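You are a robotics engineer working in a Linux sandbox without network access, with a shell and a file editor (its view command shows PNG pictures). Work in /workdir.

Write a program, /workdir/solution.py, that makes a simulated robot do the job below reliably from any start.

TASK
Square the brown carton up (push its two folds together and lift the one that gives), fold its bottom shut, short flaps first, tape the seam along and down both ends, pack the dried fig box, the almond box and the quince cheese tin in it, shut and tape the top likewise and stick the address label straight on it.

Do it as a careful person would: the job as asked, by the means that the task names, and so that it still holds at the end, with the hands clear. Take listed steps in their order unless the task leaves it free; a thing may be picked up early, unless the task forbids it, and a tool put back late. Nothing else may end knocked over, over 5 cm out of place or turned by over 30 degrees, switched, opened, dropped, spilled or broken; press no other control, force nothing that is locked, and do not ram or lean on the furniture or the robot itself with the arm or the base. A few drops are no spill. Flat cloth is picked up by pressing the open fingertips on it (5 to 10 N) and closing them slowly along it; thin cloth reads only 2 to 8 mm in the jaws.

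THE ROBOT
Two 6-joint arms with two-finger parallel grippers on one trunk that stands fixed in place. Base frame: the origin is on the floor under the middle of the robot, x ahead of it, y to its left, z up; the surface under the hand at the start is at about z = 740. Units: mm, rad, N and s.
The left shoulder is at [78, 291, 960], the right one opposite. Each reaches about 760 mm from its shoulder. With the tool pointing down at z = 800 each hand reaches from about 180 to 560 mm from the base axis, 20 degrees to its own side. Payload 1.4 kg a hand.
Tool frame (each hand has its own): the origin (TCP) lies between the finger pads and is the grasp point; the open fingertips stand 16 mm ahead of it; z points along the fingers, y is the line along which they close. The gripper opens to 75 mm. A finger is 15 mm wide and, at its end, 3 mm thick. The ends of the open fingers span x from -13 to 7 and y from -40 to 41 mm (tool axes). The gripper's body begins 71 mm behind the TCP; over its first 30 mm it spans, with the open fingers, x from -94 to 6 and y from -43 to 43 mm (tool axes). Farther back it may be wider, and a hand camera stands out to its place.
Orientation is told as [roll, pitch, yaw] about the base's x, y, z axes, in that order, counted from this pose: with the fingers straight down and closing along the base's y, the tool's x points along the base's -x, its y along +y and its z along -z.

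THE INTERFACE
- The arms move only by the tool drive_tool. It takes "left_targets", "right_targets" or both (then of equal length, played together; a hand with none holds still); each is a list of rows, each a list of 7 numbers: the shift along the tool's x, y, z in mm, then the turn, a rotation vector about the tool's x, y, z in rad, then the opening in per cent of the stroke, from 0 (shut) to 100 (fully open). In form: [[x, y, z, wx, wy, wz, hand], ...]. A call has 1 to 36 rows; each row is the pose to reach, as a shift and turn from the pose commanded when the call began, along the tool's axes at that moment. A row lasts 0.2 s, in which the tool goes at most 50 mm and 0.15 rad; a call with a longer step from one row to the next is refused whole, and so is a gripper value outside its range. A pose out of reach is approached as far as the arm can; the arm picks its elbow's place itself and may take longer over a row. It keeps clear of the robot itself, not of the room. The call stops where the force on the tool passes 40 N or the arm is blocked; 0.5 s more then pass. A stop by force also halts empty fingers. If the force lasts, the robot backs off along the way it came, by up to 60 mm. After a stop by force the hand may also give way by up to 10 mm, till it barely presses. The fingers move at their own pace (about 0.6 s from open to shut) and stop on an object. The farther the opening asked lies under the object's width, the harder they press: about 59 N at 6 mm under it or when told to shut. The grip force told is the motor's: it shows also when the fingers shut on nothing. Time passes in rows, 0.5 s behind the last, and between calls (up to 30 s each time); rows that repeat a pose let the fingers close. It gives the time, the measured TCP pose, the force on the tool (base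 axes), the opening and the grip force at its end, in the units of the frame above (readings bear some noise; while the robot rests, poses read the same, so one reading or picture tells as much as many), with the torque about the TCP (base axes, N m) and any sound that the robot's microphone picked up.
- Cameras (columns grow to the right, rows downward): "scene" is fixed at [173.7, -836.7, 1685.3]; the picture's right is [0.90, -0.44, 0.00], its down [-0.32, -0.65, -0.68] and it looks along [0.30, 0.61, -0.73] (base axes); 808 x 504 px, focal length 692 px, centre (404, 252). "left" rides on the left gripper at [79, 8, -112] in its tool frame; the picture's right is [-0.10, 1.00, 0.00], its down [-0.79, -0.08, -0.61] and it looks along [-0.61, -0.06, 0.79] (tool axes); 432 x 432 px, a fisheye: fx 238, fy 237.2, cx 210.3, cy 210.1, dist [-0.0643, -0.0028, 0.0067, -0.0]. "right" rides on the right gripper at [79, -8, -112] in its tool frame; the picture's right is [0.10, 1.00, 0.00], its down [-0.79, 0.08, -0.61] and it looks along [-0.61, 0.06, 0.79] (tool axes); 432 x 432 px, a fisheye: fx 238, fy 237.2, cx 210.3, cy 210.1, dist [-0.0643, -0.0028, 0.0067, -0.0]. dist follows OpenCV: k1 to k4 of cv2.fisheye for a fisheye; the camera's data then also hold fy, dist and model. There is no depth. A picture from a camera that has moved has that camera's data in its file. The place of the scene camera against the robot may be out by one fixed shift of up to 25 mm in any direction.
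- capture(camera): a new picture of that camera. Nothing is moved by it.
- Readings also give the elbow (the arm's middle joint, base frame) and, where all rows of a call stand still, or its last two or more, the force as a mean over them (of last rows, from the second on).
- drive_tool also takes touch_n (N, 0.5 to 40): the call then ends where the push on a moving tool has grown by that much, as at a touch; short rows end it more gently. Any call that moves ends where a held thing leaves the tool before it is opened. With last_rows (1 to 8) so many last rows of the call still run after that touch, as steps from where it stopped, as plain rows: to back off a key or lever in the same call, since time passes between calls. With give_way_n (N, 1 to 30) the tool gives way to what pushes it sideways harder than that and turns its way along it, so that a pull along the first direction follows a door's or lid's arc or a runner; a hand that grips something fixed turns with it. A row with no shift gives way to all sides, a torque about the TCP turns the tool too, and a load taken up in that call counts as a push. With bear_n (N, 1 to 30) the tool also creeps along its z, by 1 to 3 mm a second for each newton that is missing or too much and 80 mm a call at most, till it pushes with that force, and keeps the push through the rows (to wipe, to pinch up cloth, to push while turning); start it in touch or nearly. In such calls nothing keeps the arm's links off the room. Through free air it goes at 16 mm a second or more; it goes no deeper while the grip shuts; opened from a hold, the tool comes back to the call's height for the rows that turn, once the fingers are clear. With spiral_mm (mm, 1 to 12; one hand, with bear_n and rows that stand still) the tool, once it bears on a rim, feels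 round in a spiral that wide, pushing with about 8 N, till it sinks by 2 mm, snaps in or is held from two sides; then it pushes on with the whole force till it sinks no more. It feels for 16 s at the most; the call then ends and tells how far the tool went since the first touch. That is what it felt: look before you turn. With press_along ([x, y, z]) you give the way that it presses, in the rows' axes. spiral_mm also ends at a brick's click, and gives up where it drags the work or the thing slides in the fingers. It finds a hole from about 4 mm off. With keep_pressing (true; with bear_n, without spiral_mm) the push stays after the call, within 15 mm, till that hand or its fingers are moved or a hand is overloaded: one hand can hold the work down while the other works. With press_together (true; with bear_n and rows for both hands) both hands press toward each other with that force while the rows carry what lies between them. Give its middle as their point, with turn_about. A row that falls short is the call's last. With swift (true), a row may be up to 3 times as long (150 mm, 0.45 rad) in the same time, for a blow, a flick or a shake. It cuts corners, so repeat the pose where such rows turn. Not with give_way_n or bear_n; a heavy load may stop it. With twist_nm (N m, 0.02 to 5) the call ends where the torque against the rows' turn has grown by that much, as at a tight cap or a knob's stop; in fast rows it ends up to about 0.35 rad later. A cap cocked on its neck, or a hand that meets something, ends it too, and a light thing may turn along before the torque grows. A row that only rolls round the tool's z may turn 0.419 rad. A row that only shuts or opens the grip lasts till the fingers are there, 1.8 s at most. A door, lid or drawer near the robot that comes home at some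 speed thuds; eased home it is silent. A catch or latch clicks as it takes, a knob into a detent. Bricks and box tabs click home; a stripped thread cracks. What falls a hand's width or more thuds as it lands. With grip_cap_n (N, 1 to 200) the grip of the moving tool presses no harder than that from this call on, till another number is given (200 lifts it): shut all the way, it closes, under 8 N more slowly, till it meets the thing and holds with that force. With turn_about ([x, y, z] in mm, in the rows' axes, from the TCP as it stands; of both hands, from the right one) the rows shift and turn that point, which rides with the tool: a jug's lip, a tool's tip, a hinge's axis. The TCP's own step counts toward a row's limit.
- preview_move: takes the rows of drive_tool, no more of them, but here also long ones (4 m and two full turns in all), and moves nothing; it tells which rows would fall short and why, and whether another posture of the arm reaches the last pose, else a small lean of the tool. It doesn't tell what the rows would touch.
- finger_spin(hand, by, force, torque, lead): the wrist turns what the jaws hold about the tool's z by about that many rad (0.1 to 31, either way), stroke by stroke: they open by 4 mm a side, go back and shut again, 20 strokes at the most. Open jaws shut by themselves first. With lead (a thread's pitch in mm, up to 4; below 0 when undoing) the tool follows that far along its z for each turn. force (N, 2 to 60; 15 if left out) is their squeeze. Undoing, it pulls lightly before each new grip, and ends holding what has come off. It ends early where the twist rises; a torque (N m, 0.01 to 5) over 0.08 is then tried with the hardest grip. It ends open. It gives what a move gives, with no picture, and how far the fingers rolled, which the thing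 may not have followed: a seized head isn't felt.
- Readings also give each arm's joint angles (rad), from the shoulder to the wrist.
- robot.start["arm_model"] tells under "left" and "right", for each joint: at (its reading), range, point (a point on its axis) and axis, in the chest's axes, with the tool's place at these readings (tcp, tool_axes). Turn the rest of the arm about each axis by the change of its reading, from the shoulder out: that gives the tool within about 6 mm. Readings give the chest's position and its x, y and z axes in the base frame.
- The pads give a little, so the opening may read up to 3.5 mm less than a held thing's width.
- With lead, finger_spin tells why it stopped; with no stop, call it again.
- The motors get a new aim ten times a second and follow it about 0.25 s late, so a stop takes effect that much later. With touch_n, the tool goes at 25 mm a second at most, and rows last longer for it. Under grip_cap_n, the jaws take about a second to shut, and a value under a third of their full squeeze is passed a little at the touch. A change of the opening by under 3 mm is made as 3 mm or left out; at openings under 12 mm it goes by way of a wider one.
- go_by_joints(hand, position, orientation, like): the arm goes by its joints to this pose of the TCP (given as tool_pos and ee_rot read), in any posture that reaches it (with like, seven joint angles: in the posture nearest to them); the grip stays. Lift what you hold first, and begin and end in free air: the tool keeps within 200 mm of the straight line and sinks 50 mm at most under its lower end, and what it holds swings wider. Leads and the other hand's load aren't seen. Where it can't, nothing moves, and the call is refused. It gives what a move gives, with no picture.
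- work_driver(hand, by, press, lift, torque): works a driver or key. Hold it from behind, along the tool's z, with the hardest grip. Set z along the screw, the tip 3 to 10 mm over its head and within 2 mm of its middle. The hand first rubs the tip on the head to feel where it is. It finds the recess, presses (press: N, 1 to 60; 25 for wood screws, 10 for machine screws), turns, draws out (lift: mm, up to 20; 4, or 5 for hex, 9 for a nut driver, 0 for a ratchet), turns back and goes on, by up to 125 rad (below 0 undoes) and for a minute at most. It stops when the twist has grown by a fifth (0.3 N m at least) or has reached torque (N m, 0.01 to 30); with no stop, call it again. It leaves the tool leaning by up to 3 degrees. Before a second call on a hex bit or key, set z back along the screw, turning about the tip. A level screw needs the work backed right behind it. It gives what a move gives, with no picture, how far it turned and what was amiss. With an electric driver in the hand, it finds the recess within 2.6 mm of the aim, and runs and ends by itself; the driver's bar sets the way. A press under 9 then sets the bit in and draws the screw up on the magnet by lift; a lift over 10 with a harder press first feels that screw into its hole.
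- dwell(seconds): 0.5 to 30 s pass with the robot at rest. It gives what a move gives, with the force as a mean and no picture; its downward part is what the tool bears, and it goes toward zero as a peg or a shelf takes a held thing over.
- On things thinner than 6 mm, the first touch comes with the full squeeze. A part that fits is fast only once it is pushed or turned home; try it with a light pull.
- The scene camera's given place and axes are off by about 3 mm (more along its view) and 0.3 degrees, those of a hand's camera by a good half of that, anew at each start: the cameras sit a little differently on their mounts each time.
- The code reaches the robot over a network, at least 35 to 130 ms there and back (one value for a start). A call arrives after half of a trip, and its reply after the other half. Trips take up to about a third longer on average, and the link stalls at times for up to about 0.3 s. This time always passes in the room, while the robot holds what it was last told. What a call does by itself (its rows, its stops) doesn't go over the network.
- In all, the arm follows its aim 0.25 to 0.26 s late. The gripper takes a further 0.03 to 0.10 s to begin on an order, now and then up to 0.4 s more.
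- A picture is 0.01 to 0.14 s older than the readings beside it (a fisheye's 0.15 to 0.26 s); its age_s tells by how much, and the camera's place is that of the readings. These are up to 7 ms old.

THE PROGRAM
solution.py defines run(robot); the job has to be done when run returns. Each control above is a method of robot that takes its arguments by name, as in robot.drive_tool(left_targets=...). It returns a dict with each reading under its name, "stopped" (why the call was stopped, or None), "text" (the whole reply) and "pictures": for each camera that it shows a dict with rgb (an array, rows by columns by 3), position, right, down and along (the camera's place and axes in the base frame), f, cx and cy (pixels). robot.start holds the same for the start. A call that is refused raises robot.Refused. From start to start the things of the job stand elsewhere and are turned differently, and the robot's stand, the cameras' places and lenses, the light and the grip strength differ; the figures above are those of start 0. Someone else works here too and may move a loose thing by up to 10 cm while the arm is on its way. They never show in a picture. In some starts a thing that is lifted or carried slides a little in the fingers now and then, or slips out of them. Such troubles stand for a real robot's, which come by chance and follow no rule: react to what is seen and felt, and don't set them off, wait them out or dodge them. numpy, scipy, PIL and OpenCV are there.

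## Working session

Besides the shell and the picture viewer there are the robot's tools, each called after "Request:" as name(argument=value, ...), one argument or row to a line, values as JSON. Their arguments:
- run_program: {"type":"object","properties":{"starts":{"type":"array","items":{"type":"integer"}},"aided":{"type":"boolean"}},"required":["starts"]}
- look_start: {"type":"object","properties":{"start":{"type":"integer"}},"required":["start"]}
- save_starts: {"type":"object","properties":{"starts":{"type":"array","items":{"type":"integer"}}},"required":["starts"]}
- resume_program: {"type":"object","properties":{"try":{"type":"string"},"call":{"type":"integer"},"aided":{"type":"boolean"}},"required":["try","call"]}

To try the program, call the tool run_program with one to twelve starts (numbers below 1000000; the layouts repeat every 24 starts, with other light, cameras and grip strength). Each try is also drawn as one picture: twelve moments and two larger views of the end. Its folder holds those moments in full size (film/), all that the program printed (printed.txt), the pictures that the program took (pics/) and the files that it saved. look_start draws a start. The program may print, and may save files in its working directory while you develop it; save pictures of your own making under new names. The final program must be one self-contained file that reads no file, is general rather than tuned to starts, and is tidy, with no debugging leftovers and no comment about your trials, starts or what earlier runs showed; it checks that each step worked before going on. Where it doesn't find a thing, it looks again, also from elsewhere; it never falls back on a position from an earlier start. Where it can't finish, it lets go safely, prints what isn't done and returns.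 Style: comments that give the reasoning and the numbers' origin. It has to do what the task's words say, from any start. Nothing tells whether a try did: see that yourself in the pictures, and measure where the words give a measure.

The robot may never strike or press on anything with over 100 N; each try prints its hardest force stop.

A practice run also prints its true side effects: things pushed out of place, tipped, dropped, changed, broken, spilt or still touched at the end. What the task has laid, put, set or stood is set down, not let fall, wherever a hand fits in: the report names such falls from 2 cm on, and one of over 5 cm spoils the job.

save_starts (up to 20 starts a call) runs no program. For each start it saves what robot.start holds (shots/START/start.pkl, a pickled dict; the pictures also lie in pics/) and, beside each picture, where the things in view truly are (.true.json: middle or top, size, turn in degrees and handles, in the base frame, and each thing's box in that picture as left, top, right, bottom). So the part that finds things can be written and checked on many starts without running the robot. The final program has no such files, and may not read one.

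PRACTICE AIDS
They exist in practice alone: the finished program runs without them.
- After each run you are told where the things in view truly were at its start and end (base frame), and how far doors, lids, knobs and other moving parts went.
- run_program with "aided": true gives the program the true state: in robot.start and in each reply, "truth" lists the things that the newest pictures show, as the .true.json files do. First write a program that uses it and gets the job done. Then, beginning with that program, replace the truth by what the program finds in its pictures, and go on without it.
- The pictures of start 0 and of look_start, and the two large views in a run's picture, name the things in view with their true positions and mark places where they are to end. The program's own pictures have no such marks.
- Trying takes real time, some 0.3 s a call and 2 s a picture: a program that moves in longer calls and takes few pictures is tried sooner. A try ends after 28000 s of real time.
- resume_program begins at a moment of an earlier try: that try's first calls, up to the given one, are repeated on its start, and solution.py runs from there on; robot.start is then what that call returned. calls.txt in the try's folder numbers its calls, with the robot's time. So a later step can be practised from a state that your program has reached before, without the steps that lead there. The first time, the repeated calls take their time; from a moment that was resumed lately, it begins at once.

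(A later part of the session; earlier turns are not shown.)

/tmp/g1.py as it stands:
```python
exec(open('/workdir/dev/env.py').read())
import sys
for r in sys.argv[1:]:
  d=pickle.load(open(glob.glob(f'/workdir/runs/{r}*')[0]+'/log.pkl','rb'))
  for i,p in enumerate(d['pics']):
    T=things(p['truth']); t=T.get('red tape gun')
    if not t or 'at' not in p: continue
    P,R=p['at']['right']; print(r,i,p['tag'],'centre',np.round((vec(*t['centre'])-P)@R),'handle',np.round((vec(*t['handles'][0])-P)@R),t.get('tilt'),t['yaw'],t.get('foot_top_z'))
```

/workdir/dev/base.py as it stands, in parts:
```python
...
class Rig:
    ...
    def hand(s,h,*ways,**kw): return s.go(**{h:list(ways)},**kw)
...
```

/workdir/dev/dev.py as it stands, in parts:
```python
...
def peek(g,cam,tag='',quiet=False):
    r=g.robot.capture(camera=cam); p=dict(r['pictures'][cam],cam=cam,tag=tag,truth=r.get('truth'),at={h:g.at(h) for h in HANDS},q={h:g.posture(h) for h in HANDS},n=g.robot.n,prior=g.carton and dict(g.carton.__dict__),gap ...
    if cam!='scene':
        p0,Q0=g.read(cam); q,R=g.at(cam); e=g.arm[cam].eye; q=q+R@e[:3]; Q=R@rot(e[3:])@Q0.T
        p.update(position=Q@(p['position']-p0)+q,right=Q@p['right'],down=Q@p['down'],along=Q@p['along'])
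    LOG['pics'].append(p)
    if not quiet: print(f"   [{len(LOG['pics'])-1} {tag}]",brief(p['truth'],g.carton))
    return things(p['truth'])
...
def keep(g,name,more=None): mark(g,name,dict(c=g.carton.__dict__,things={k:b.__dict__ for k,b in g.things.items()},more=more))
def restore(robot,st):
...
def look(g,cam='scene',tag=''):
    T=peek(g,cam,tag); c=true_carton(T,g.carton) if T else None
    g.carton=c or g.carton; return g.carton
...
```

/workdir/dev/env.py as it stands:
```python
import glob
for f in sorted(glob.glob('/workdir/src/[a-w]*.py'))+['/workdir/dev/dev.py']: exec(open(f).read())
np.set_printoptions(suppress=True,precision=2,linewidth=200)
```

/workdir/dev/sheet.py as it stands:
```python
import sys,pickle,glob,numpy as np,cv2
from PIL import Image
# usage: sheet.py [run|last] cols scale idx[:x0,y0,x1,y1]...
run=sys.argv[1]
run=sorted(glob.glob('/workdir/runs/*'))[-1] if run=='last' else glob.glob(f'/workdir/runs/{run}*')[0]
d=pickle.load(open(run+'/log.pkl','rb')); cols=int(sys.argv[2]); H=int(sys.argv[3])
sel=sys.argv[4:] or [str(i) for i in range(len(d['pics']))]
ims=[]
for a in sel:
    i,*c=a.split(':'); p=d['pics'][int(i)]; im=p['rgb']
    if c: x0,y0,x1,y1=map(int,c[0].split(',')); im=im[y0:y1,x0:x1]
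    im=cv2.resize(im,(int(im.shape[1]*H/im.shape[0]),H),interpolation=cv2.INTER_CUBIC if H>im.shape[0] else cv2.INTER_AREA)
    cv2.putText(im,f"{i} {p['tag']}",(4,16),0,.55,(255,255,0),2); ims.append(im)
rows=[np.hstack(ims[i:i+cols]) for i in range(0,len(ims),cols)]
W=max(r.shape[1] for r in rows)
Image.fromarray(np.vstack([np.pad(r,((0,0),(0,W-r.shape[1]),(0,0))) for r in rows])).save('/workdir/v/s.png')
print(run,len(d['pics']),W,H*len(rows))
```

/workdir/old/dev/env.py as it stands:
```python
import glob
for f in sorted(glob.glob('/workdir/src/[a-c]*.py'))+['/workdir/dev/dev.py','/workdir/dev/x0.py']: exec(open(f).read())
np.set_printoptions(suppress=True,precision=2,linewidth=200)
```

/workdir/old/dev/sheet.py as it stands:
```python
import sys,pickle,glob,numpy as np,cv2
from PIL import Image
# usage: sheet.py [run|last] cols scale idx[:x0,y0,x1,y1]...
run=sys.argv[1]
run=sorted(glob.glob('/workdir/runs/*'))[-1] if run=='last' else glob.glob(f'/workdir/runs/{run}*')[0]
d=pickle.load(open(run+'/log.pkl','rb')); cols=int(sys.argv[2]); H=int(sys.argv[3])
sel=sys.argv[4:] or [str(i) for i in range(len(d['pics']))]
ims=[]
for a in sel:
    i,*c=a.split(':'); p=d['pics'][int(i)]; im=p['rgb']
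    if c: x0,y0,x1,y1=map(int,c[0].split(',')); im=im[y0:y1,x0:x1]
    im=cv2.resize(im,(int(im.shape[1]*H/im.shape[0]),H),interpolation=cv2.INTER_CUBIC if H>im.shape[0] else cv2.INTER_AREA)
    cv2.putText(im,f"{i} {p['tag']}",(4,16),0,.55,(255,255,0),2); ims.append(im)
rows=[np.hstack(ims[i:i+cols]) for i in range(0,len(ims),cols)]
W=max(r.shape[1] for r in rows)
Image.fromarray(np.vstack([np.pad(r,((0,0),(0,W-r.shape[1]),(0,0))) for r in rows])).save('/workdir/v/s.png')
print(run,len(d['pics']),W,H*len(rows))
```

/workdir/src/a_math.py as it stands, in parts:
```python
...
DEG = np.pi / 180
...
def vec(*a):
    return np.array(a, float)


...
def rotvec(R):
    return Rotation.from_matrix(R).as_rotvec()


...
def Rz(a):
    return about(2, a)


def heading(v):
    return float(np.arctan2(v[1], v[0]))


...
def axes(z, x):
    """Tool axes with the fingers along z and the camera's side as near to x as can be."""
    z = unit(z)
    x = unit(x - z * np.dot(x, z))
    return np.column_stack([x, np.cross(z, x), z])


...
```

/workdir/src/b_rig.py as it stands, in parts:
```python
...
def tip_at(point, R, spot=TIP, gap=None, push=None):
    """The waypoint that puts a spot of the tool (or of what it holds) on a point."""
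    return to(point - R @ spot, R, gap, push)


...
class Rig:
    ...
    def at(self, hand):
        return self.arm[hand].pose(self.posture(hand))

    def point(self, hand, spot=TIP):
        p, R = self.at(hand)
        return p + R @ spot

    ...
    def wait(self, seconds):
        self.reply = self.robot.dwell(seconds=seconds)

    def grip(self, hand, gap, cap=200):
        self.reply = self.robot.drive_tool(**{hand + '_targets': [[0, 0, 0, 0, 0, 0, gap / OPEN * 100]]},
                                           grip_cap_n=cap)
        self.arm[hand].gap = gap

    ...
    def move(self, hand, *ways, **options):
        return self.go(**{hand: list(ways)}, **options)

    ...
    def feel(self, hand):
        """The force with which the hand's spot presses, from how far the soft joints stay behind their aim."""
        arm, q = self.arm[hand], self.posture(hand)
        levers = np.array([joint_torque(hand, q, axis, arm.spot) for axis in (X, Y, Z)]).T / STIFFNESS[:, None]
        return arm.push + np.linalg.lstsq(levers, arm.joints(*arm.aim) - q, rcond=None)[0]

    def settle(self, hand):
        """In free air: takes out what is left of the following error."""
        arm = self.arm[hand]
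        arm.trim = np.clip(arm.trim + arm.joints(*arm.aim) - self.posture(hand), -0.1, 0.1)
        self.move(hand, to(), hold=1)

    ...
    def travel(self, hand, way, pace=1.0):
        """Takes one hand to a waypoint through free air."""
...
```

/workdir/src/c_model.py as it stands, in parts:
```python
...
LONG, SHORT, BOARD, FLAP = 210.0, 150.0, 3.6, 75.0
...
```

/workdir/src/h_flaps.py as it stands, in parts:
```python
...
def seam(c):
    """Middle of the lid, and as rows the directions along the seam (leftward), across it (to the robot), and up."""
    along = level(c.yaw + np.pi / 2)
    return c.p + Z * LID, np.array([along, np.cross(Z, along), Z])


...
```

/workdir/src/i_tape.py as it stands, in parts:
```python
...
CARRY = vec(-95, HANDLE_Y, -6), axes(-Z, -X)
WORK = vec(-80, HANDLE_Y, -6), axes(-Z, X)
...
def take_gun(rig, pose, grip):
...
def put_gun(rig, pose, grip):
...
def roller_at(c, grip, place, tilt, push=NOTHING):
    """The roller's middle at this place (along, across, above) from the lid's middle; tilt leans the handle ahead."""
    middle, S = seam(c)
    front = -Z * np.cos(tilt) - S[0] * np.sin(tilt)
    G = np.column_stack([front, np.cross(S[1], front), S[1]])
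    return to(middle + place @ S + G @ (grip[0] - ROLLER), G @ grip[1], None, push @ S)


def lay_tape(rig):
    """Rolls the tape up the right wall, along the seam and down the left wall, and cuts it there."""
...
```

View /workdir/v/s.png

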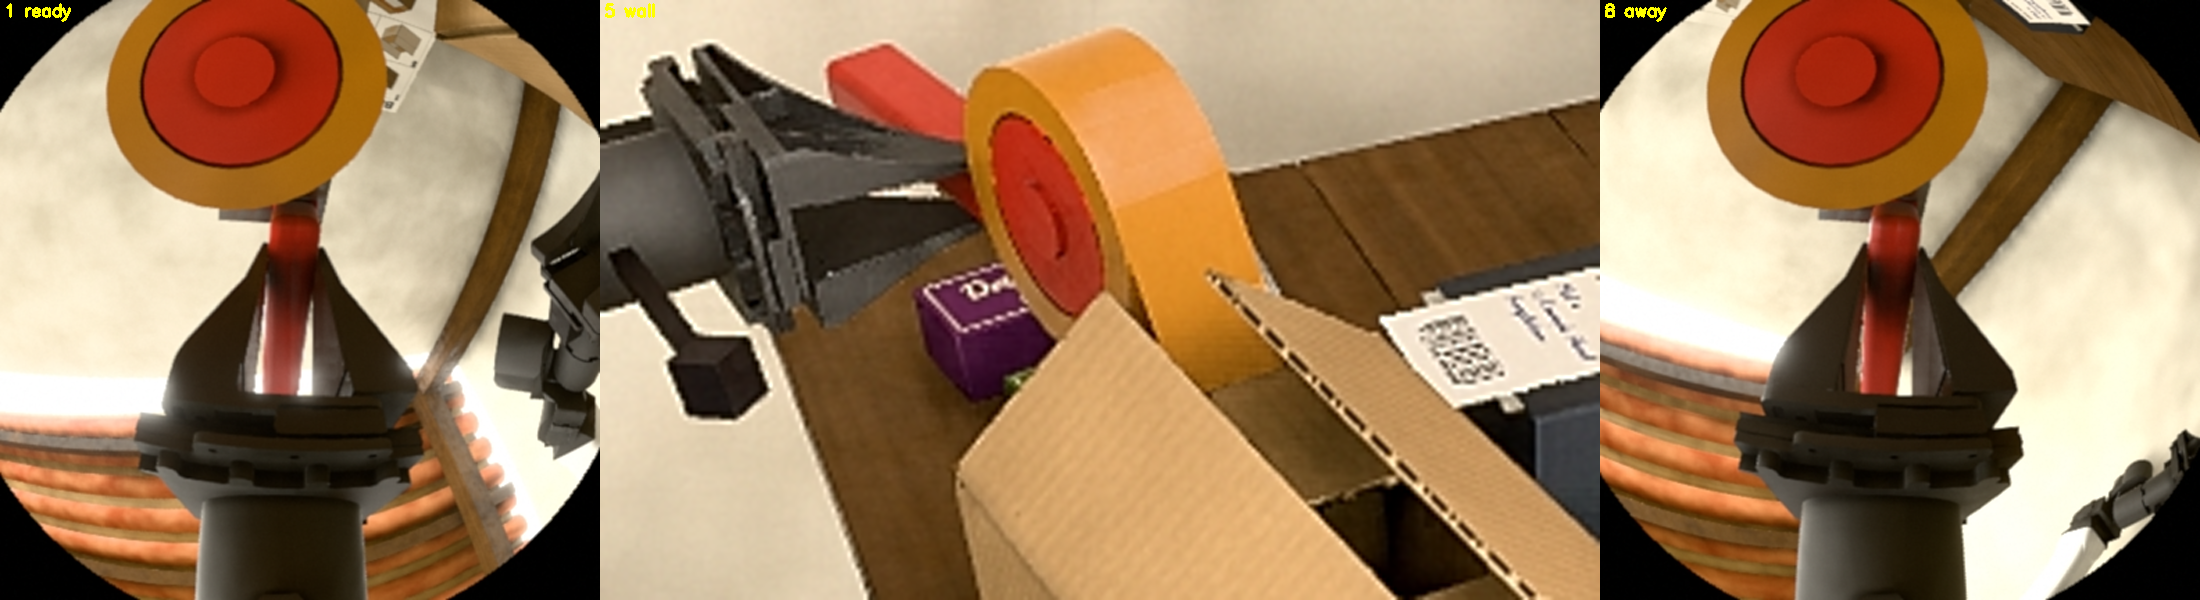

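```bash
cd /workdir
cat > dev/y3.py <<'E'
def gun_truth(T):
    t=T['red tape gun']; R=Rz(t['yaw']*DEG); return vec(*t['centre'])+R@vec(36.5,8,0),R
def inhand(g,grip):
    T=peek(g,'right','held',True); t=T.get('red tape gun')
    if not t: return 0
    P,R=g.at('right'); c=(vec(*t['centre'])-P)@R-(vec(-36.5,-8,0)-grip[0])@grip[1]; h=(vec(*t['handles'][0])-P)@R-(vec(-130,-25,0)-grip[0])@grip[1]
    print('in hand: centre',np.round(c),'handle',np.round(h),t.get('tilt')); return abs(c[2])
def exp(robot,st):
    g=restore(robot,st); g.wait(3)
    pose=(vec(514,-466,769)+Rz(10*DEG)@vec(36.5,8,0),Rz(10*DEG)); take_gun(g,pose,CARRY); inhand(g,CARRY)
    R=Rz(62*DEG); pose2=(vec(450,-510,769)-R@vec(-105,-25,0),R); put_gun(g,pose2,CARRY)
    for k in range(3):
        T=peek(g,'right','put',True)
        if 'red tape gun' in T: print(pose2[0]); pose2=gun_truth(T); print(pose2[0],heading(pose2[1][:,0])/DEG)
        take_gun(g,pose2,WORK)
        if inhand(g,WORK)<10: break
        put_gun(g,pose2,WORK)
    keep(g,'gun')
    lay_tape(g); inhand(g,WORK); put_gun(g,pose2,WORK); keep(g,'taped')
    mid,S=seam(g.carton)
    g.travel('left',tip_at(mid+S[0]*190+Z*20,axes(-S[0]*.7-Z*.7,-Z),gap=75)); look(g,'left','left end')
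    g.travel('right',tip_at(mid-S[0]*190+Z*0,axes(S[0]*.6-Z*.7+X*.3,-Y),gap=75)); peek(g,'right','right end')
E
dev/B dev/y3.py 048 shut 3 | grep -v 'err \['
```

```text
   !! t=119 apart 541 reach {'r': 0.51} obst {'r': 9}
   !! t=124 apart 541 reach {'r': 0.41} obst {'r': -31}
== mark taped call 56 t=125resume 048_start6 call 118
```

Request:
resume_program(
  try="048_start6",
  call=118,
  aided=true,
)

```text
start 6: the program ran to its end; ended at 427 s after 78 calls; force stops 0; side effects: parcel front bottom is still touched; picture: runs/050_start6/film.png
truly, at the start (base frame, mm): dried fig box middle [353.0, 113.0, 758.0], turned -84.0 degrees; brown carton inside top [440.0, -55.0, 818.0], turned -90.0 degrees; almond box middle [417.0, 288.0, 757.0], turned -80.0 degrees; quince cheese tin middle [385.0, -385.0, 762.0], turned -90.0 degrees; address label middle [595.0, 200.0, 815.0], turned -90.0 degrees; brown carton back bottom flap middle [396.0, -205.0, 751.0], turned to 0.0 degrees (shut 90.0, open 0.0); brown carton right bottom flap middle [400.0, -235.0, 744.0], turned to -0.0 degrees (shut 90.0, open 0.0); brown carton back wall middle [490.0, -205.0, 751.0], turned to 178.0 degrees (shut 90.0, open 0.0); brown carton front bottom flap middle [396.0, -55.0, 742.0], turned to 0.0 degrees (shut 90.0, open 0.0); brown carton right wall middle [490.0, -235.0, 744.0], turned to 2.0 degrees (shut 90.0, open 0.0); brown carton left bottom flap middle [400.0, -25.0, 748.0], turned to 0.0 degrees (shut 90.0, open 0.0); brown carton left wall middle [490.0, -25.0, 748.0], turned to 2.0 degrees (shut 90.0, open 0.0); brown carton back top flap middle [584.0, -205.0, 751.0], turned to 0.0 degrees (shut 90.0, open 0.0); brown carton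 right top flap middle [580.0, -235.0, 744.0], turned to -0.0 degrees (shut 90.0, open 0.0); label feeder middle [621.0, 200.0, 777.0], turned -90.0 degrees; brown carton front top flap middle [584.0, -55.0, 742.0], turned to 0.0 degrees (shut 90.0, open 0.0)
truly, at the end (base frame, mm): brown carton middle [415.0, 30.0, 871.0], turned -62.0 degrees; brown carton inside top [483.0, 67.0, 921.0], turned -62.0 degrees; quince cheese tin middle [385.0, -386.0, 762.0], turned -91.0 degrees; address label middle [595.0, 200.0, 815.0], turned -90.0 degrees; brown carton left bottom flap middle [450.0, 123.0, 923.0], turned to 89.7 degrees (shut 90.0, open 0.0); brown carton left wall middle [434.0, 158.0, 871.0], turned to 87.4 degrees (shut 90.0, open 0.0); brown carton front bottom flap middle [441.0, 44.0, 951.0], turned to 50.6 degrees (shut 90.0, open 0.0); brown carton back bottom flap middle [528.0, 84.0, 952.0], turned to 48.8 degrees (shut 90.0, open 0.0); brown carton left top flap middle [434.0, 157.0, 782.0], turned to 1.3 degrees (shut 90.0, open 0.0); brown carton back wall middle [553.0, 97.0, 871.0], turned to 92.6 degrees (shut 90.0, open 0.0); brown carton right bottom flap middle [518.0, 4.0, 923.0], turned to 90.1 degrees (shut 90.0, open 0.0); brown carton front top flap middle [416.0, 30.0, 778.0], turned to 0.7 degrees (shut 90.0, open 0.0); red tape gun middle [478.0, -417.0, 769.0], turned 62.0 degrees; brown carton right wall middle [535.0, -30.0, 871.0], turned to 87.4 degrees (shut 90.0, open 0.0); brown carton back top flap middle [553.0, 97.0, 778.0], turned to 1.0 degrees (shut 90.0, open 0.0); brown carton right top flap middle [535.0, -30.0, 782.0], turned to -0.0 degrees (shut 90.0, open 0.0)
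truly, parts that move: brown carton back bottom flap turns from 90 (shut) to 0 (open) degrees: 0 at the start, 0 to 89.6 on the way, 48.8 at the end; brown carton right bottom flap turns from 90 (shut) to 0 (open) degrees: -0 at the start, -0 to 90.6 on the way, 90.1 at the end; brown carton back wall turns from 90 (shut) to 0 (open) degrees: 178 at the start, 92 to 178 on the way, 92.6 at the end; brown carton front bottom flap turns from 90 (shut) to 0 (open) degrees: 0 at the start, 0 to 90.3 on the way, 50.6 at the end; brown carton right wall turns from 90 (shut) to 0 (open) degrees: 2 at the start, 2 to 88 on the way, 87.4 at the end; brown carton left bottom flap turns from 90 (shut) to 0 (open) degrees: 0 at the start, 0 to 90.1 on the way, 89.7 at the end; brown carton left wall turns from 90 (shut) to 0 (open) degrees: 2 at the start, 2 to 88 on the way, 87.4 at the end; brown carton back top flap turns from 90 (shut) to 0 (open) degrees: 0 at the start, -0.5 to 1.2 on the way, 1 at the end
```

```bash
cd /workdir && dev/L 170; python3 dev/sheet.py last 5 330
```

```text
in hand: centre [-2.  1.  4.] handle [-1.  1.  3.] 0
[ 477.22 -405.55  769.  ]
[ 482.07 -397.02  769.  ] 62.0
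in hand: centre [ 0. -3.  2.] handle [ 0. -4.  0.] 0
== mark gun call 138 t=310
   [3 ready] c=[413 -48 871] yaw 11.1 skew 88 UP n90 l90 f89 r91 LOW n? l0 f-0 r?
near   t=320 at [-127.    -0.6  -53.5] err [-1.9 -0.6  1.5] feel [ 0.3  0.  -0.4] trim [0. 0. 0.]
press  t=321 at [-114.7   -0.2  -56.2] err [ 6.4 -0.2 -1.2] feel [2.7 2.8 2.2] trim [ 2.  0. -1.]
up     t=324 at [-114.8   -1.2  -27.5] err [ 6.3 -1.2  2.5] feel [3.  1.6 1.6] trim [ 2.  1. -0.]
up     t=325 at [-114.9   -1.4  -10.4] err [ 6.2 -1.4  1.6] feel [2.6 1.9 1.7] trim [ 2.  2. -2.]
up     t=326 at [-115.9   -2.3   -0.5] err [ 5.2 -2.3  2.5] feel [1.1 2.2 1.5] trim [ 2.  3. -3.]
edge   t=327 at [-115.7    0.     2.2] err [ 5.4  0.  -0.8] feel [1.  2.8 1.8] trim [ 2.  5. -6.]
edge   t=329 at [-114.6   -0.5    6.4] err [ 2.5 -0.5 -0.6] feel [1.2 2.4 1.4] trim [ 2.  5. -6.]
edge   t=330 at [-110.4   -2.1   14.3] err [ 2.7 -2.1  3.3] feel [1.4 1.5 0.4] trim [ 2.  5. -6.]
edge   t=331 at [-108.    -1.7   16.8] err [ 1.1 -1.7  4.3] feel [1.6 2.4 0.9] trim [ 2.  7. -6.]
edge   t=332 at [-106.2   -1.    17.7] err [-1.1 -1.   5.2] feel [1.8 2.1 0.5] trim [ 2.  8. -6.]
   [4 edge] c=[413 -48 871] yaw 11.1 skew 88 UP n90 l90 f90 r91 LOW n? l0 f-0 r?
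top    t=334 at [-110.5    8.    11.9] err [-8.9  8.  -0.6] feel [ 1.9  0.6 -1.8] trim [0. 9. 0.]
top    t=336 at [-110.9   41.2  -41. ] err [-27.3  41.2 -53.5] feel [3.5 1.  0.7] trim [7. 2. 0.]
top    t=338 at [-108.    41.3  -56.4] err [-49.4  41.3 -68.9] feel [5.7 1.  2.4] trim [ 12. -12.   0.]
top    t=340 at [-105.7   43.   -57. ] err [-72.1  43.  -69.5] feel [8.  1.3 2.3] trim [ 12. -12.   0.]
   [5 let go] c=[410  -1 871] yaw 6.0 skew 87 UP n60 l90 f55 r90 LOW n1 l? f0 r?
top    t=354 at [  5.4  13.2 -29.3] err [  5.4  13.2 -41.8] feel [0.5 0.2 0.4] trim [ 12. -12.   0.]
top    t=358 at [ 49.7  -1.7 -19.1] err [ 14.7  -1.7 -31.6] feel [ 0.2 -0.4 -0.9] trim [  8. -12.   0.]
top    t=363 at [55.8  0.8 -6.5] err [ -9.2   0.8 -19. ] feel [ 1.  -2.1 -1.6] trim [ -4. -11.   0.]
top    t=368 at [85.6  3.4 13.1] err [-9.   3.4  0.6] feel [ 2.4 -1.6 -3.2] trim [  3. -11.   0.]
   [6 top] c=[460 159 871] yaw 8.9 skew 87 UP n68 l90 f49 r90 LOW n1 l1 f1 r-0
== mark end call 166 t=368
edge   t=370 at [111.5   1.3  19.2] err [4.9 1.3 6.7] feel [ 0.5 -2.1 -3.1] trim [ 10. -12.   0.]
edge   t=371 at [118.1  -0.4  20.8] err [ 3.5 -0.4 11.3] feel [ 0.9 -1.6 -2.2] trim [ 10. -12.   0.]
edge   t=373 at [122.4  -0.6  20.4] err [ 1.3 -0.6 18.4] feel [ 1.  -1.4 -2.8] trim [ 10. -12.   0.]
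edge   t=374 at [122.2   0.4  18.7] err [ 1.1  0.4 28.7] feel [ 0.5 -1.4 -4.1] trim [ 10. -11.   0.]
wall   t=376 at [117.8   1.8  15.9] err [-0.3  1.8 40.9] feel [-0.4 -1.6 -5.8] trim [ 10. -12.   0.]
wall   t=378 at [115.4   1.5  11.2] err [ 0.3  1.5 51.2] feel [-0.7 -1.8 -8.2] trim [ 10. -12. -12.]
wall   t=379 at [115.1   0.6   7.8] err [ 3.   0.6 62.8] feel [-1.  -2.2 -9.2] trim [ 10. -12. -12.]
   [7 wall] c=[460 159 871] yaw 8.9 skew 87 UP n82 l90 f49 r90 LOW n1 l1 f1 r?
   [8 wall] c=[460 159 871] yaw 9.0 skew 87 UP n82 l90 f49 r90 LOW n1 l1 f? r?
== mark down call 175 t=379
cut60  t=384 at [85.4 -4.1 -8.9] err [-26.7  -4.1  46.1] feel [ 0.5 -0.9 -8.8] trim [ 10. -12. -12.]
cut48  t=386 at [ 75.4  -2.1 -24.6] err [-36.7  -2.1  30.4] feel [ 1.3 -1.3 -7.2] trim [ 10.  -9. -12.]
cut40  t=389 at [ 71.8   0.2 -36.5] err [-40.3   0.2  18.5] feel [ 0.9 -2.3 -7.2] trim [ 10.  -7. -12.]
cut32  t=391 at [ 88.8   0.4 -62.1] err [-23.3   0.4  -7.1] feel [ 0.4 -2.6 -3.5] trim [ 10.  -7. -12.]
cut24  t=393 at [ 97.3  -2.6 -63.9] err [-14.8  -2.6  -8.9] feel [ 0.6 -0.6 -1.8] trim [10. -8. -6.]
   [9 cut] c=[459 185 871] yaw 3.9 skew 87 UP n61 l90 f49 r90 LOW n1 l? f1 r-0
away   t=396 at [145.8  -2.7 -51.3] err [-5.3 -2.7  3.7] feel [ 0.6 -1.7 -1.9] trim [10. -5.  1.]
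   [10 away] c=[453 225 879] yaw 2.8 skew 87 tilt 5 z[0.   0.08 1.  ] UP n53 l90 f49 r90 LOW n1 l3 f1 r-0
in hand: centre [11. -1.  1.] handle [11.  2. -4.] 93
== mark taped call 190 t=412
   [12 left end] c=[484  64 871] yaw 28.1 skew 88 UP n51 l90 f49 r90 LOW n1 l1 f1 r?
   [13 right end] c=[484  64 871] yaw 28.4 skew 87 UP n51 l90 f49 r90 LOW n1 l1 f1 r?
/workdir/runs/050_start6 14 2247 990
```

```bash
cd /workdir && python3 dev/sheet.py last 3 480 5 6:150,0,600,330 7:150,0,600,330 9:150,0,600,330 12 13; python3 /tmp/g1.py 050
```

```text
/workdir/runs/050_start6 14 1788 960
050 0 held centre [-61.  18.  -2.] handle [34.  1. -3.] 0 10.0 [777.0, 837.0]
050 1 put centre [-65.  16.  58.] handle [28. -1. 58.] 0 62.0 [740.0, 798.0]
050 2 held centre [ 44. -20.  -4.] handle [-50.  -4.  -6.] 0 61.0 [783.0, 843.0]
050 3 ready centre [ 55. -17.  -7.] handle [-40.   1. -13.] 95 10.0 [854.0, 1165.0]
050 4 edge centre [ 54. -19.  -7.] handle [-39.  -1. -13.] 96 7.0 [923.0, 1236.0]
050 5 let go centre [ 54. -19.  -5.] handle [-40.  -0. -11.] 82 -119.0 [847.0, 1175.0]
050 6 top centre [ 51. -14.  -3.] handle [-42.   5.  -9.] 90 -79.0 [931.0, 1075.0]
050 7 wall centre [ 50. -16.  -4.] handle [-43.   5.  -9.] 89 -78.0 [885.0, 1057.0]
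050 8 wall centre [ 50. -16.  -4.] handle [-43.   5.  -9.] 89 -78.0 [885.0, 1057.0]
050 9 cut centre [ 54. -18.  -5.] handle [-39.   2.  -9.] 93 -76.0 [842.0, 1173.0]
050 10 away centre [ 54. -18.  -5.] handle [-39.   2. -10.] 93 -74.0 [854.0, 1187.0]
050 11 held centre [ 54. -18.  -5.] handle [-39.   2. -10.] 93 -74.0 [854.0, 1187.0]
050 12 left end centre [ 58. -11.  57.] handle [-36.   6.  56.] 0 62.0 [740.0, 798.0]
050 13 right end centre [238.   3.  25.] handle [305.  31. -37.] 0 62.0 [740.0, 798.0]
```

View /workdir/v/s.png

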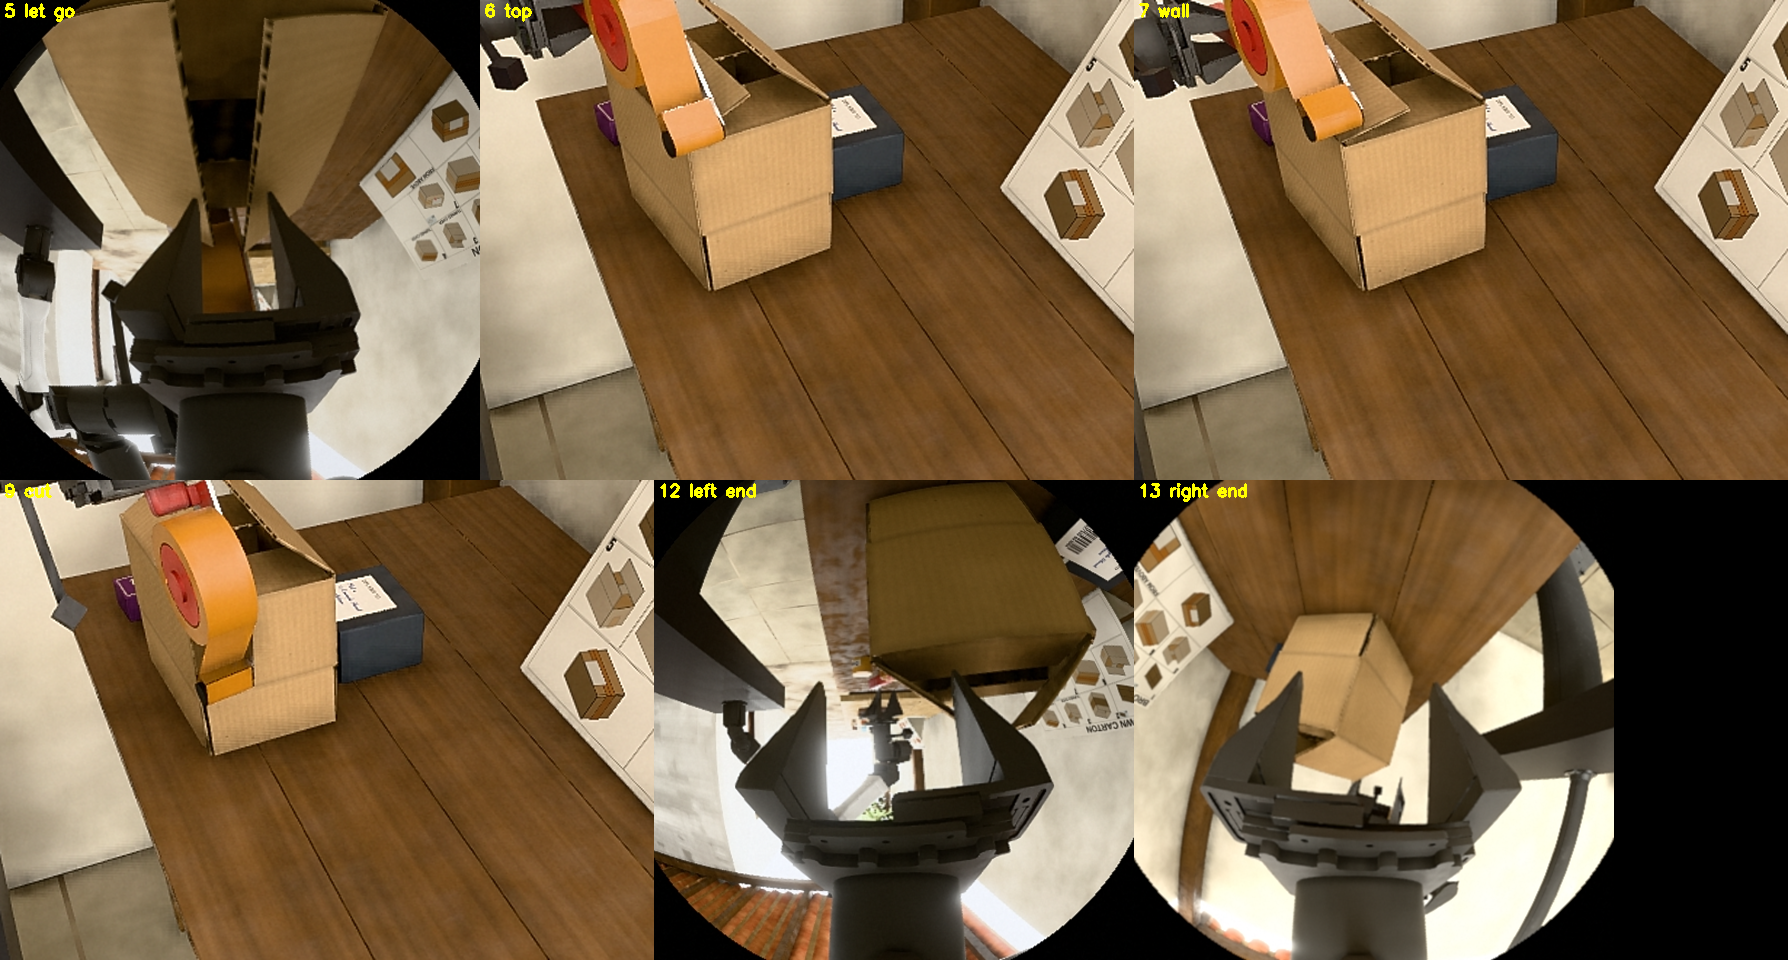

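```bash
cd /workdir
cat > dev/y4.py <<'E'
def exp(robot,st):
    g=restore(robot,st); c=g.carton; end=LONG/2+BOARD; r=12.5; middle,S=seam(c)
    def roll(*stages,tag='',hold=1):
        g.move('right',*[roller_at(c,WORK,vec(t,0,z),tilt*DEG,vec(a,0,u)) for t,z,tilt,a,u in stages],speed=5,turn=.06,hold=hold)
        R=g.at('right')[1]@g.arm['right'].aim[1].T
        print(tag,f't={g.reply["time"]:.0f}',np.round(S@(g.point('right',g.arm['right'].spot)-middle),1),'rot',np.round(S@rotvec(R)/DEG,1),'feel',np.round(S@g.feel('right'),1),'M',g.reply['right_moment'])
    g.travel('right',roller_at(c,WORK,vec(-end-r-25,0,-50),0)); g.settle('right')
    for F in (3.5,4.5,6,8):
        roll((-end-r,-55,0,0,0),tag='touch'); roll((-end-r+4,-55,0,F,0),tag=f'F{F}',hold=3); look(g,'scene',f'{F}')
        roll((-end-r+4,-20,0,F,.5),tag='up'); roll((-end-r,-20,0,0,0),(-end-r-25,-20,0,0,0),tag='off'); look(g,'scene',f'{F} off')
        roll((-end-r-25,-55,0,0,0))
E
dev/B dev/y4.py 050 gun 1 | tail -1
```

```text
 t=50 [-147.5   -2.9  -58.2] rot [-0.1  0.   0.4] feel [-1.1  5.   4.1] M [-0.03, 0.01, 0.05]resume 050_start6 call 138
```

Request:
resume_program(
  try="050_start6",
  call=138,
  aided=true,
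)

```text
start 6: the program ran to its end; ended at 363 s after 31 calls; force stops 0; side effects: parcel back bottom is still touched; parcel front bottom is still touched; parcel gun is still touched; picture: runs/051_start6/film.png
truly, at the start (base frame, mm): dried fig box middle [353.0, 113.0, 758.0], turned -84.0 degrees; brown carton inside top [440.0, -55.0, 818.0], turned -90.0 degrees; almond box middle [417.0, 288.0, 757.0], turned -80.0 degrees; quince cheese tin middle [385.0, -385.0, 762.0], turned -90.0 degrees; address label middle [595.0, 200.0, 815.0], turned -90.0 degrees; brown carton back bottom flap middle [396.0, -205.0, 751.0], turned to 0.0 degrees (shut 90.0, open 0.0); brown carton right bottom flap middle [400.0, -235.0, 744.0], turned to -0.0 degrees (shut 90.0, open 0.0); brown carton back wall middle [490.0, -205.0, 751.0], turned to 178.0 degrees (shut 90.0, open 0.0); brown carton front bottom flap middle [396.0, -55.0, 742.0], turned to 0.0 degrees (shut 90.0, open 0.0); brown carton right wall middle [490.0, -235.0, 744.0], turned to 2.0 degrees (shut 90.0, open 0.0); brown carton left bottom flap middle [400.0, -25.0, 748.0], turned to 0.0 degrees (shut 90.0, open 0.0); brown carton left wall middle [490.0, -25.0, 748.0], turned to 2.0 degrees (shut 90.0, open 0.0); brown carton back top flap middle [584.0, -205.0, 751.0], turned to 0.0 degrees (shut 90.0, open 0.0); brown carton right top flap middle [580.0, -235.0, 744.0], turned to -0.0 degrees (shut 90.0, open 0.0); label feeder middle [621.0, 200.0, 777.0], turned -90.0 degrees; brown carton front top flap middle [584.0, -55.0, 742.0], turned to 0.0 degrees (shut 90.0, open 0.0)
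truly, at the end (base frame, mm): brown carton middle [336.0, -59.0, 871.0], turned -79.0 degrees; dried fig box middle [418.0, 396.0, 758.0], turned 10.0 degrees; brown carton inside top [412.0, -44.0, 921.0], turned -79.0 degrees; almond box middle [417.0, 288.0, 757.0], turned -80.0 degrees; quince cheese tin middle [385.0, -386.0, 762.0], turned -91.0 degrees; brown carton left bottom flap middle [398.0, 20.0, 923.0], turned to 90.1 degrees (shut 90.0, open 0.0); brown carton back bottom flap middle [451.0, -43.0, 927.0], turned to 89.4 degrees (shut 90.0, open 0.0); brown carton front bottom flap middle [374.0, -52.0, 927.0], turned to 90.3 degrees (shut 90.0, open 0.0); red tape gun middle [446.0, -246.0, 1007.0], turned -123.0 degrees; brown carton left wall middle [392.0, 57.0, 871.0], turned to 87.5 degrees (shut 90.0, open 0.0); brown carton back wall middle [488.0, -36.0, 871.0], turned to 92.5 degrees (shut 90.0, open 0.0); brown carton right bottom flap middle [427.0, -115.0, 923.0], turned to 90.5 degrees (shut 90.0, open 0.0); brown carton right wall middle [433.0, -152.0, 871.0], turned to 87.5 degrees (shut 90.0, open 0.0); brown carton left top flap middle [392.0, 57.0, 781.0], turned to 0.0 degrees (shut 90.0, open 0.0); brown carton back top flap middle [489.0, -36.0, 778.0], turned to -0.5 degrees (shut 90.0, open 0.0); brown carton front top flap middle [339.0, -59.0, 778.0], turned to 3.7 degrees (shut 90.0, open 0.0)
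truly, parts that move: brown carton back bottom flap turns from 90 (shut) to 0 (open) degrees: 0 at the start, 0 to 89.5 on the way, 89.4 at the end; brown carton right bottom flap turns from 90 (shut) to 0 (open) degrees: -0 at the start, -0 to 90.6 on the way, 90.5 at the end; brown carton back wall turns from 90 (shut) to 0 (open) degrees: 178 at the start, 92.5 to 178 on the way, 92.5 at the end; brown carton front bottom flap turns from 90 (shut) to 0 (open) degrees: 0 at the start, 0 to 90.3 on the way, 90.3 at the end; brown carton right wall turns from 90 (shut) to 0 (open) degrees: 2 at the start, 2 to 87.5 on the way, 87.5 at the end; brown carton left bottom flap turns from 90 (shut) to 0 (open) degrees: 0 at the start, 0 to 90.1 on the way, 90.1 at the end; brown carton left wall turns from 90 (shut) to 0 (open) degrees: 2 at the start, 2 to 87.5 on the way, 87.5 at the end; brown carton back top flap turns from 90 (shut) to 0 (open) degrees: 0 at the start, -0.5 to 0 on the way, -0.5 at the end
```

```bash
cd /workdir && dev/L 170; python3 dev/sheet.py last 4 420 $(for i in 0 1 2 3 4 5 6 7; do echo $i:200,0,450,300; done)
```

```text
touch t=321 [-121.3    1.6  -58.6] rot [ 0.3  0.1 -0. ] feel [-0.2  1.8  1.6] M [0.11, 0.01, 0.02]
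F3.5 t=322 [-114.     2.4  -58.3] rot [ 0.4 -0.6  0.2] feel [2.9 1.5 1.4] M [-0.45, -0.04, 0.12]
   [0 3.5] c=[413 -48 871] yaw 11.1 skew 88 UP n90 l90 f89 r91 LOW n4 l0 f-0 r?
up t=325 [-113.7    1.3  -21.2] rot [-0.  -0.6  0.2] feel [3.1 0.8 1.1] M [-0.4, -0.19, 0.05]
off t=327 [-147.8   -1.1  -19.7] rot [-0.2  0.3 -0.3] feel [0.2 0.8 0.5] M [0.11, -0.03, -0.03]
   [1 3.5 off] c=[413 -48 871] yaw 11.1 skew 88 UP n90 l90 f89 r91 LOW n4 l0 f-0 r-0
 t=330 [-148.     2.3  -59.5] rot [ 0.7  0.3 -0. ] feel [-0.1  1.   1.1] M [0.11, 0.09, -0.03]
touch t=331 [-121.9    3.1  -60.2] rot [ 0.6  0.3 -0.3] feel [-0.1  1.8  1.8] M [0.12, 0.01, 0.04]
F4.5 t=333 [-112.7    3.6  -59.5] rot [ 0.6 -0.8  0.3] feel [3.7 1.6 1.6] M [-0.64, -0.16, 0.06]
   [2 4.5] c=[413 -48 871] yaw 11.1 skew 88 UP n90 l90 f89 r91 LOW n4 l0 f-0 r?
   >> #152 t=336 heard : rip
up t=336 [-112.8    1.9  -22.6] rot [ 0.2 -0.8  0.1] feel [3.9 1.5 1.8] M [-0.65, -0.11, 0.09]
off t=338 [-147.5   -0.5  -20.6] rot [-0.2  0.2 -0.2] feel [0.1 1.  0.7] M [0.11, 0.02, -0.04]
   [3 4.5 off] c=[413 -48 871] yaw 11.1 skew 88 UP n90 l90 f89 r91 LOW n4 l0 f-0 r-0
   >> #155 t=340 heard : snap
 t=340 [-147.8    1.7  -58.7] rot [ 0.5  0.2 -0. ] feel [-0.1  1.   1.1] M [0.09, 0.07, -0.04]
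touch t=342 [-121.5    2.   -59.7] rot [ 0.5  0.3 -0.2] feel [-0.2  2.4  2.3] M [0.1, 0.06, 0.03]
F6 t=344 [-111.8    2.2  -58.7] rot [ 0.4 -0.8  0.5] feel [5.  2.4 2.2] M [-0.86, -0.13, 0.19]
   [4 6] c=[413 -48 871] yaw 11.1 skew 88 UP n90 l90 f89 r91 LOW n4 l0 f-0 r?
   >> #159 t=347 heard : rip
up t=347 [-111.5    4.1  -24.6] rot [ 0.7 -0.8  0.3] feel [5.4 1.  1.7] M [-0.92, -0.23, 0.12]
off t=349 [-146.8    1.2  -21.8] rot [0.2 0.3 0. ] feel [0.1 0.1 0.2] M [0.09, 0.01, -0.05]
   [5 6 off] c=[412 -48 871] yaw 11.1 skew 88 UP n90 l90 f89 r91 LOW n4 l0 f-0 r-0
   >> #162 t=352 heard : snap
 t=352 [-147.5    2.3  -59.7] rot [ 0.7  0.3 -0. ] feel [-0.1  1.4  1.5] M [0.12, 0.08, -0.02]
touch t=354 [-121.3    3.1  -60.4] rot [0.6 0.3 0.1] feel [-0.2  1.6  1.6] M [0.11, 0.05, 0.06]
F8 t=356 [-109.9    3.3  -59.9] rot [ 0.6 -0.9  0.6] feel [6.8 2.9 2.8] M [-1.22, -0.28, 0.1]
   [6 8] c=[412 -48 871] yaw 11.1 skew 88 UP n90 l90 f90 r91 LOW n4 l0 f-0 r?
   >> #166 t=358 heard : rip
up t=358 [-109.6    5.4  -26.5] rot [ 0.9 -1.   0.6] feel [7.  1.6 2.3] M [-1.19, -0.28, 0.04]
off t=361 [-147.4    1.8  -23. ] rot [ 0.3  0.3 -0. ] feel [0.1 0.4 0.4] M [0.12, 0.01, -0.06]
   [7 8 off] c=[412 -48 871] yaw 11.1 skew 88 UP n90 l90 f89 r90 LOW n4 l0 f-0 r-0
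   >> #169 t=363 heard : snap
 t=363 [-147.7    3.1  -59.8] rot [0.9 0.4 0. ] feel [0.1 0.4 0.8] M [0.08, 0.03, 0.01]
/workdir/runs/051_start6 8 1400 840
```

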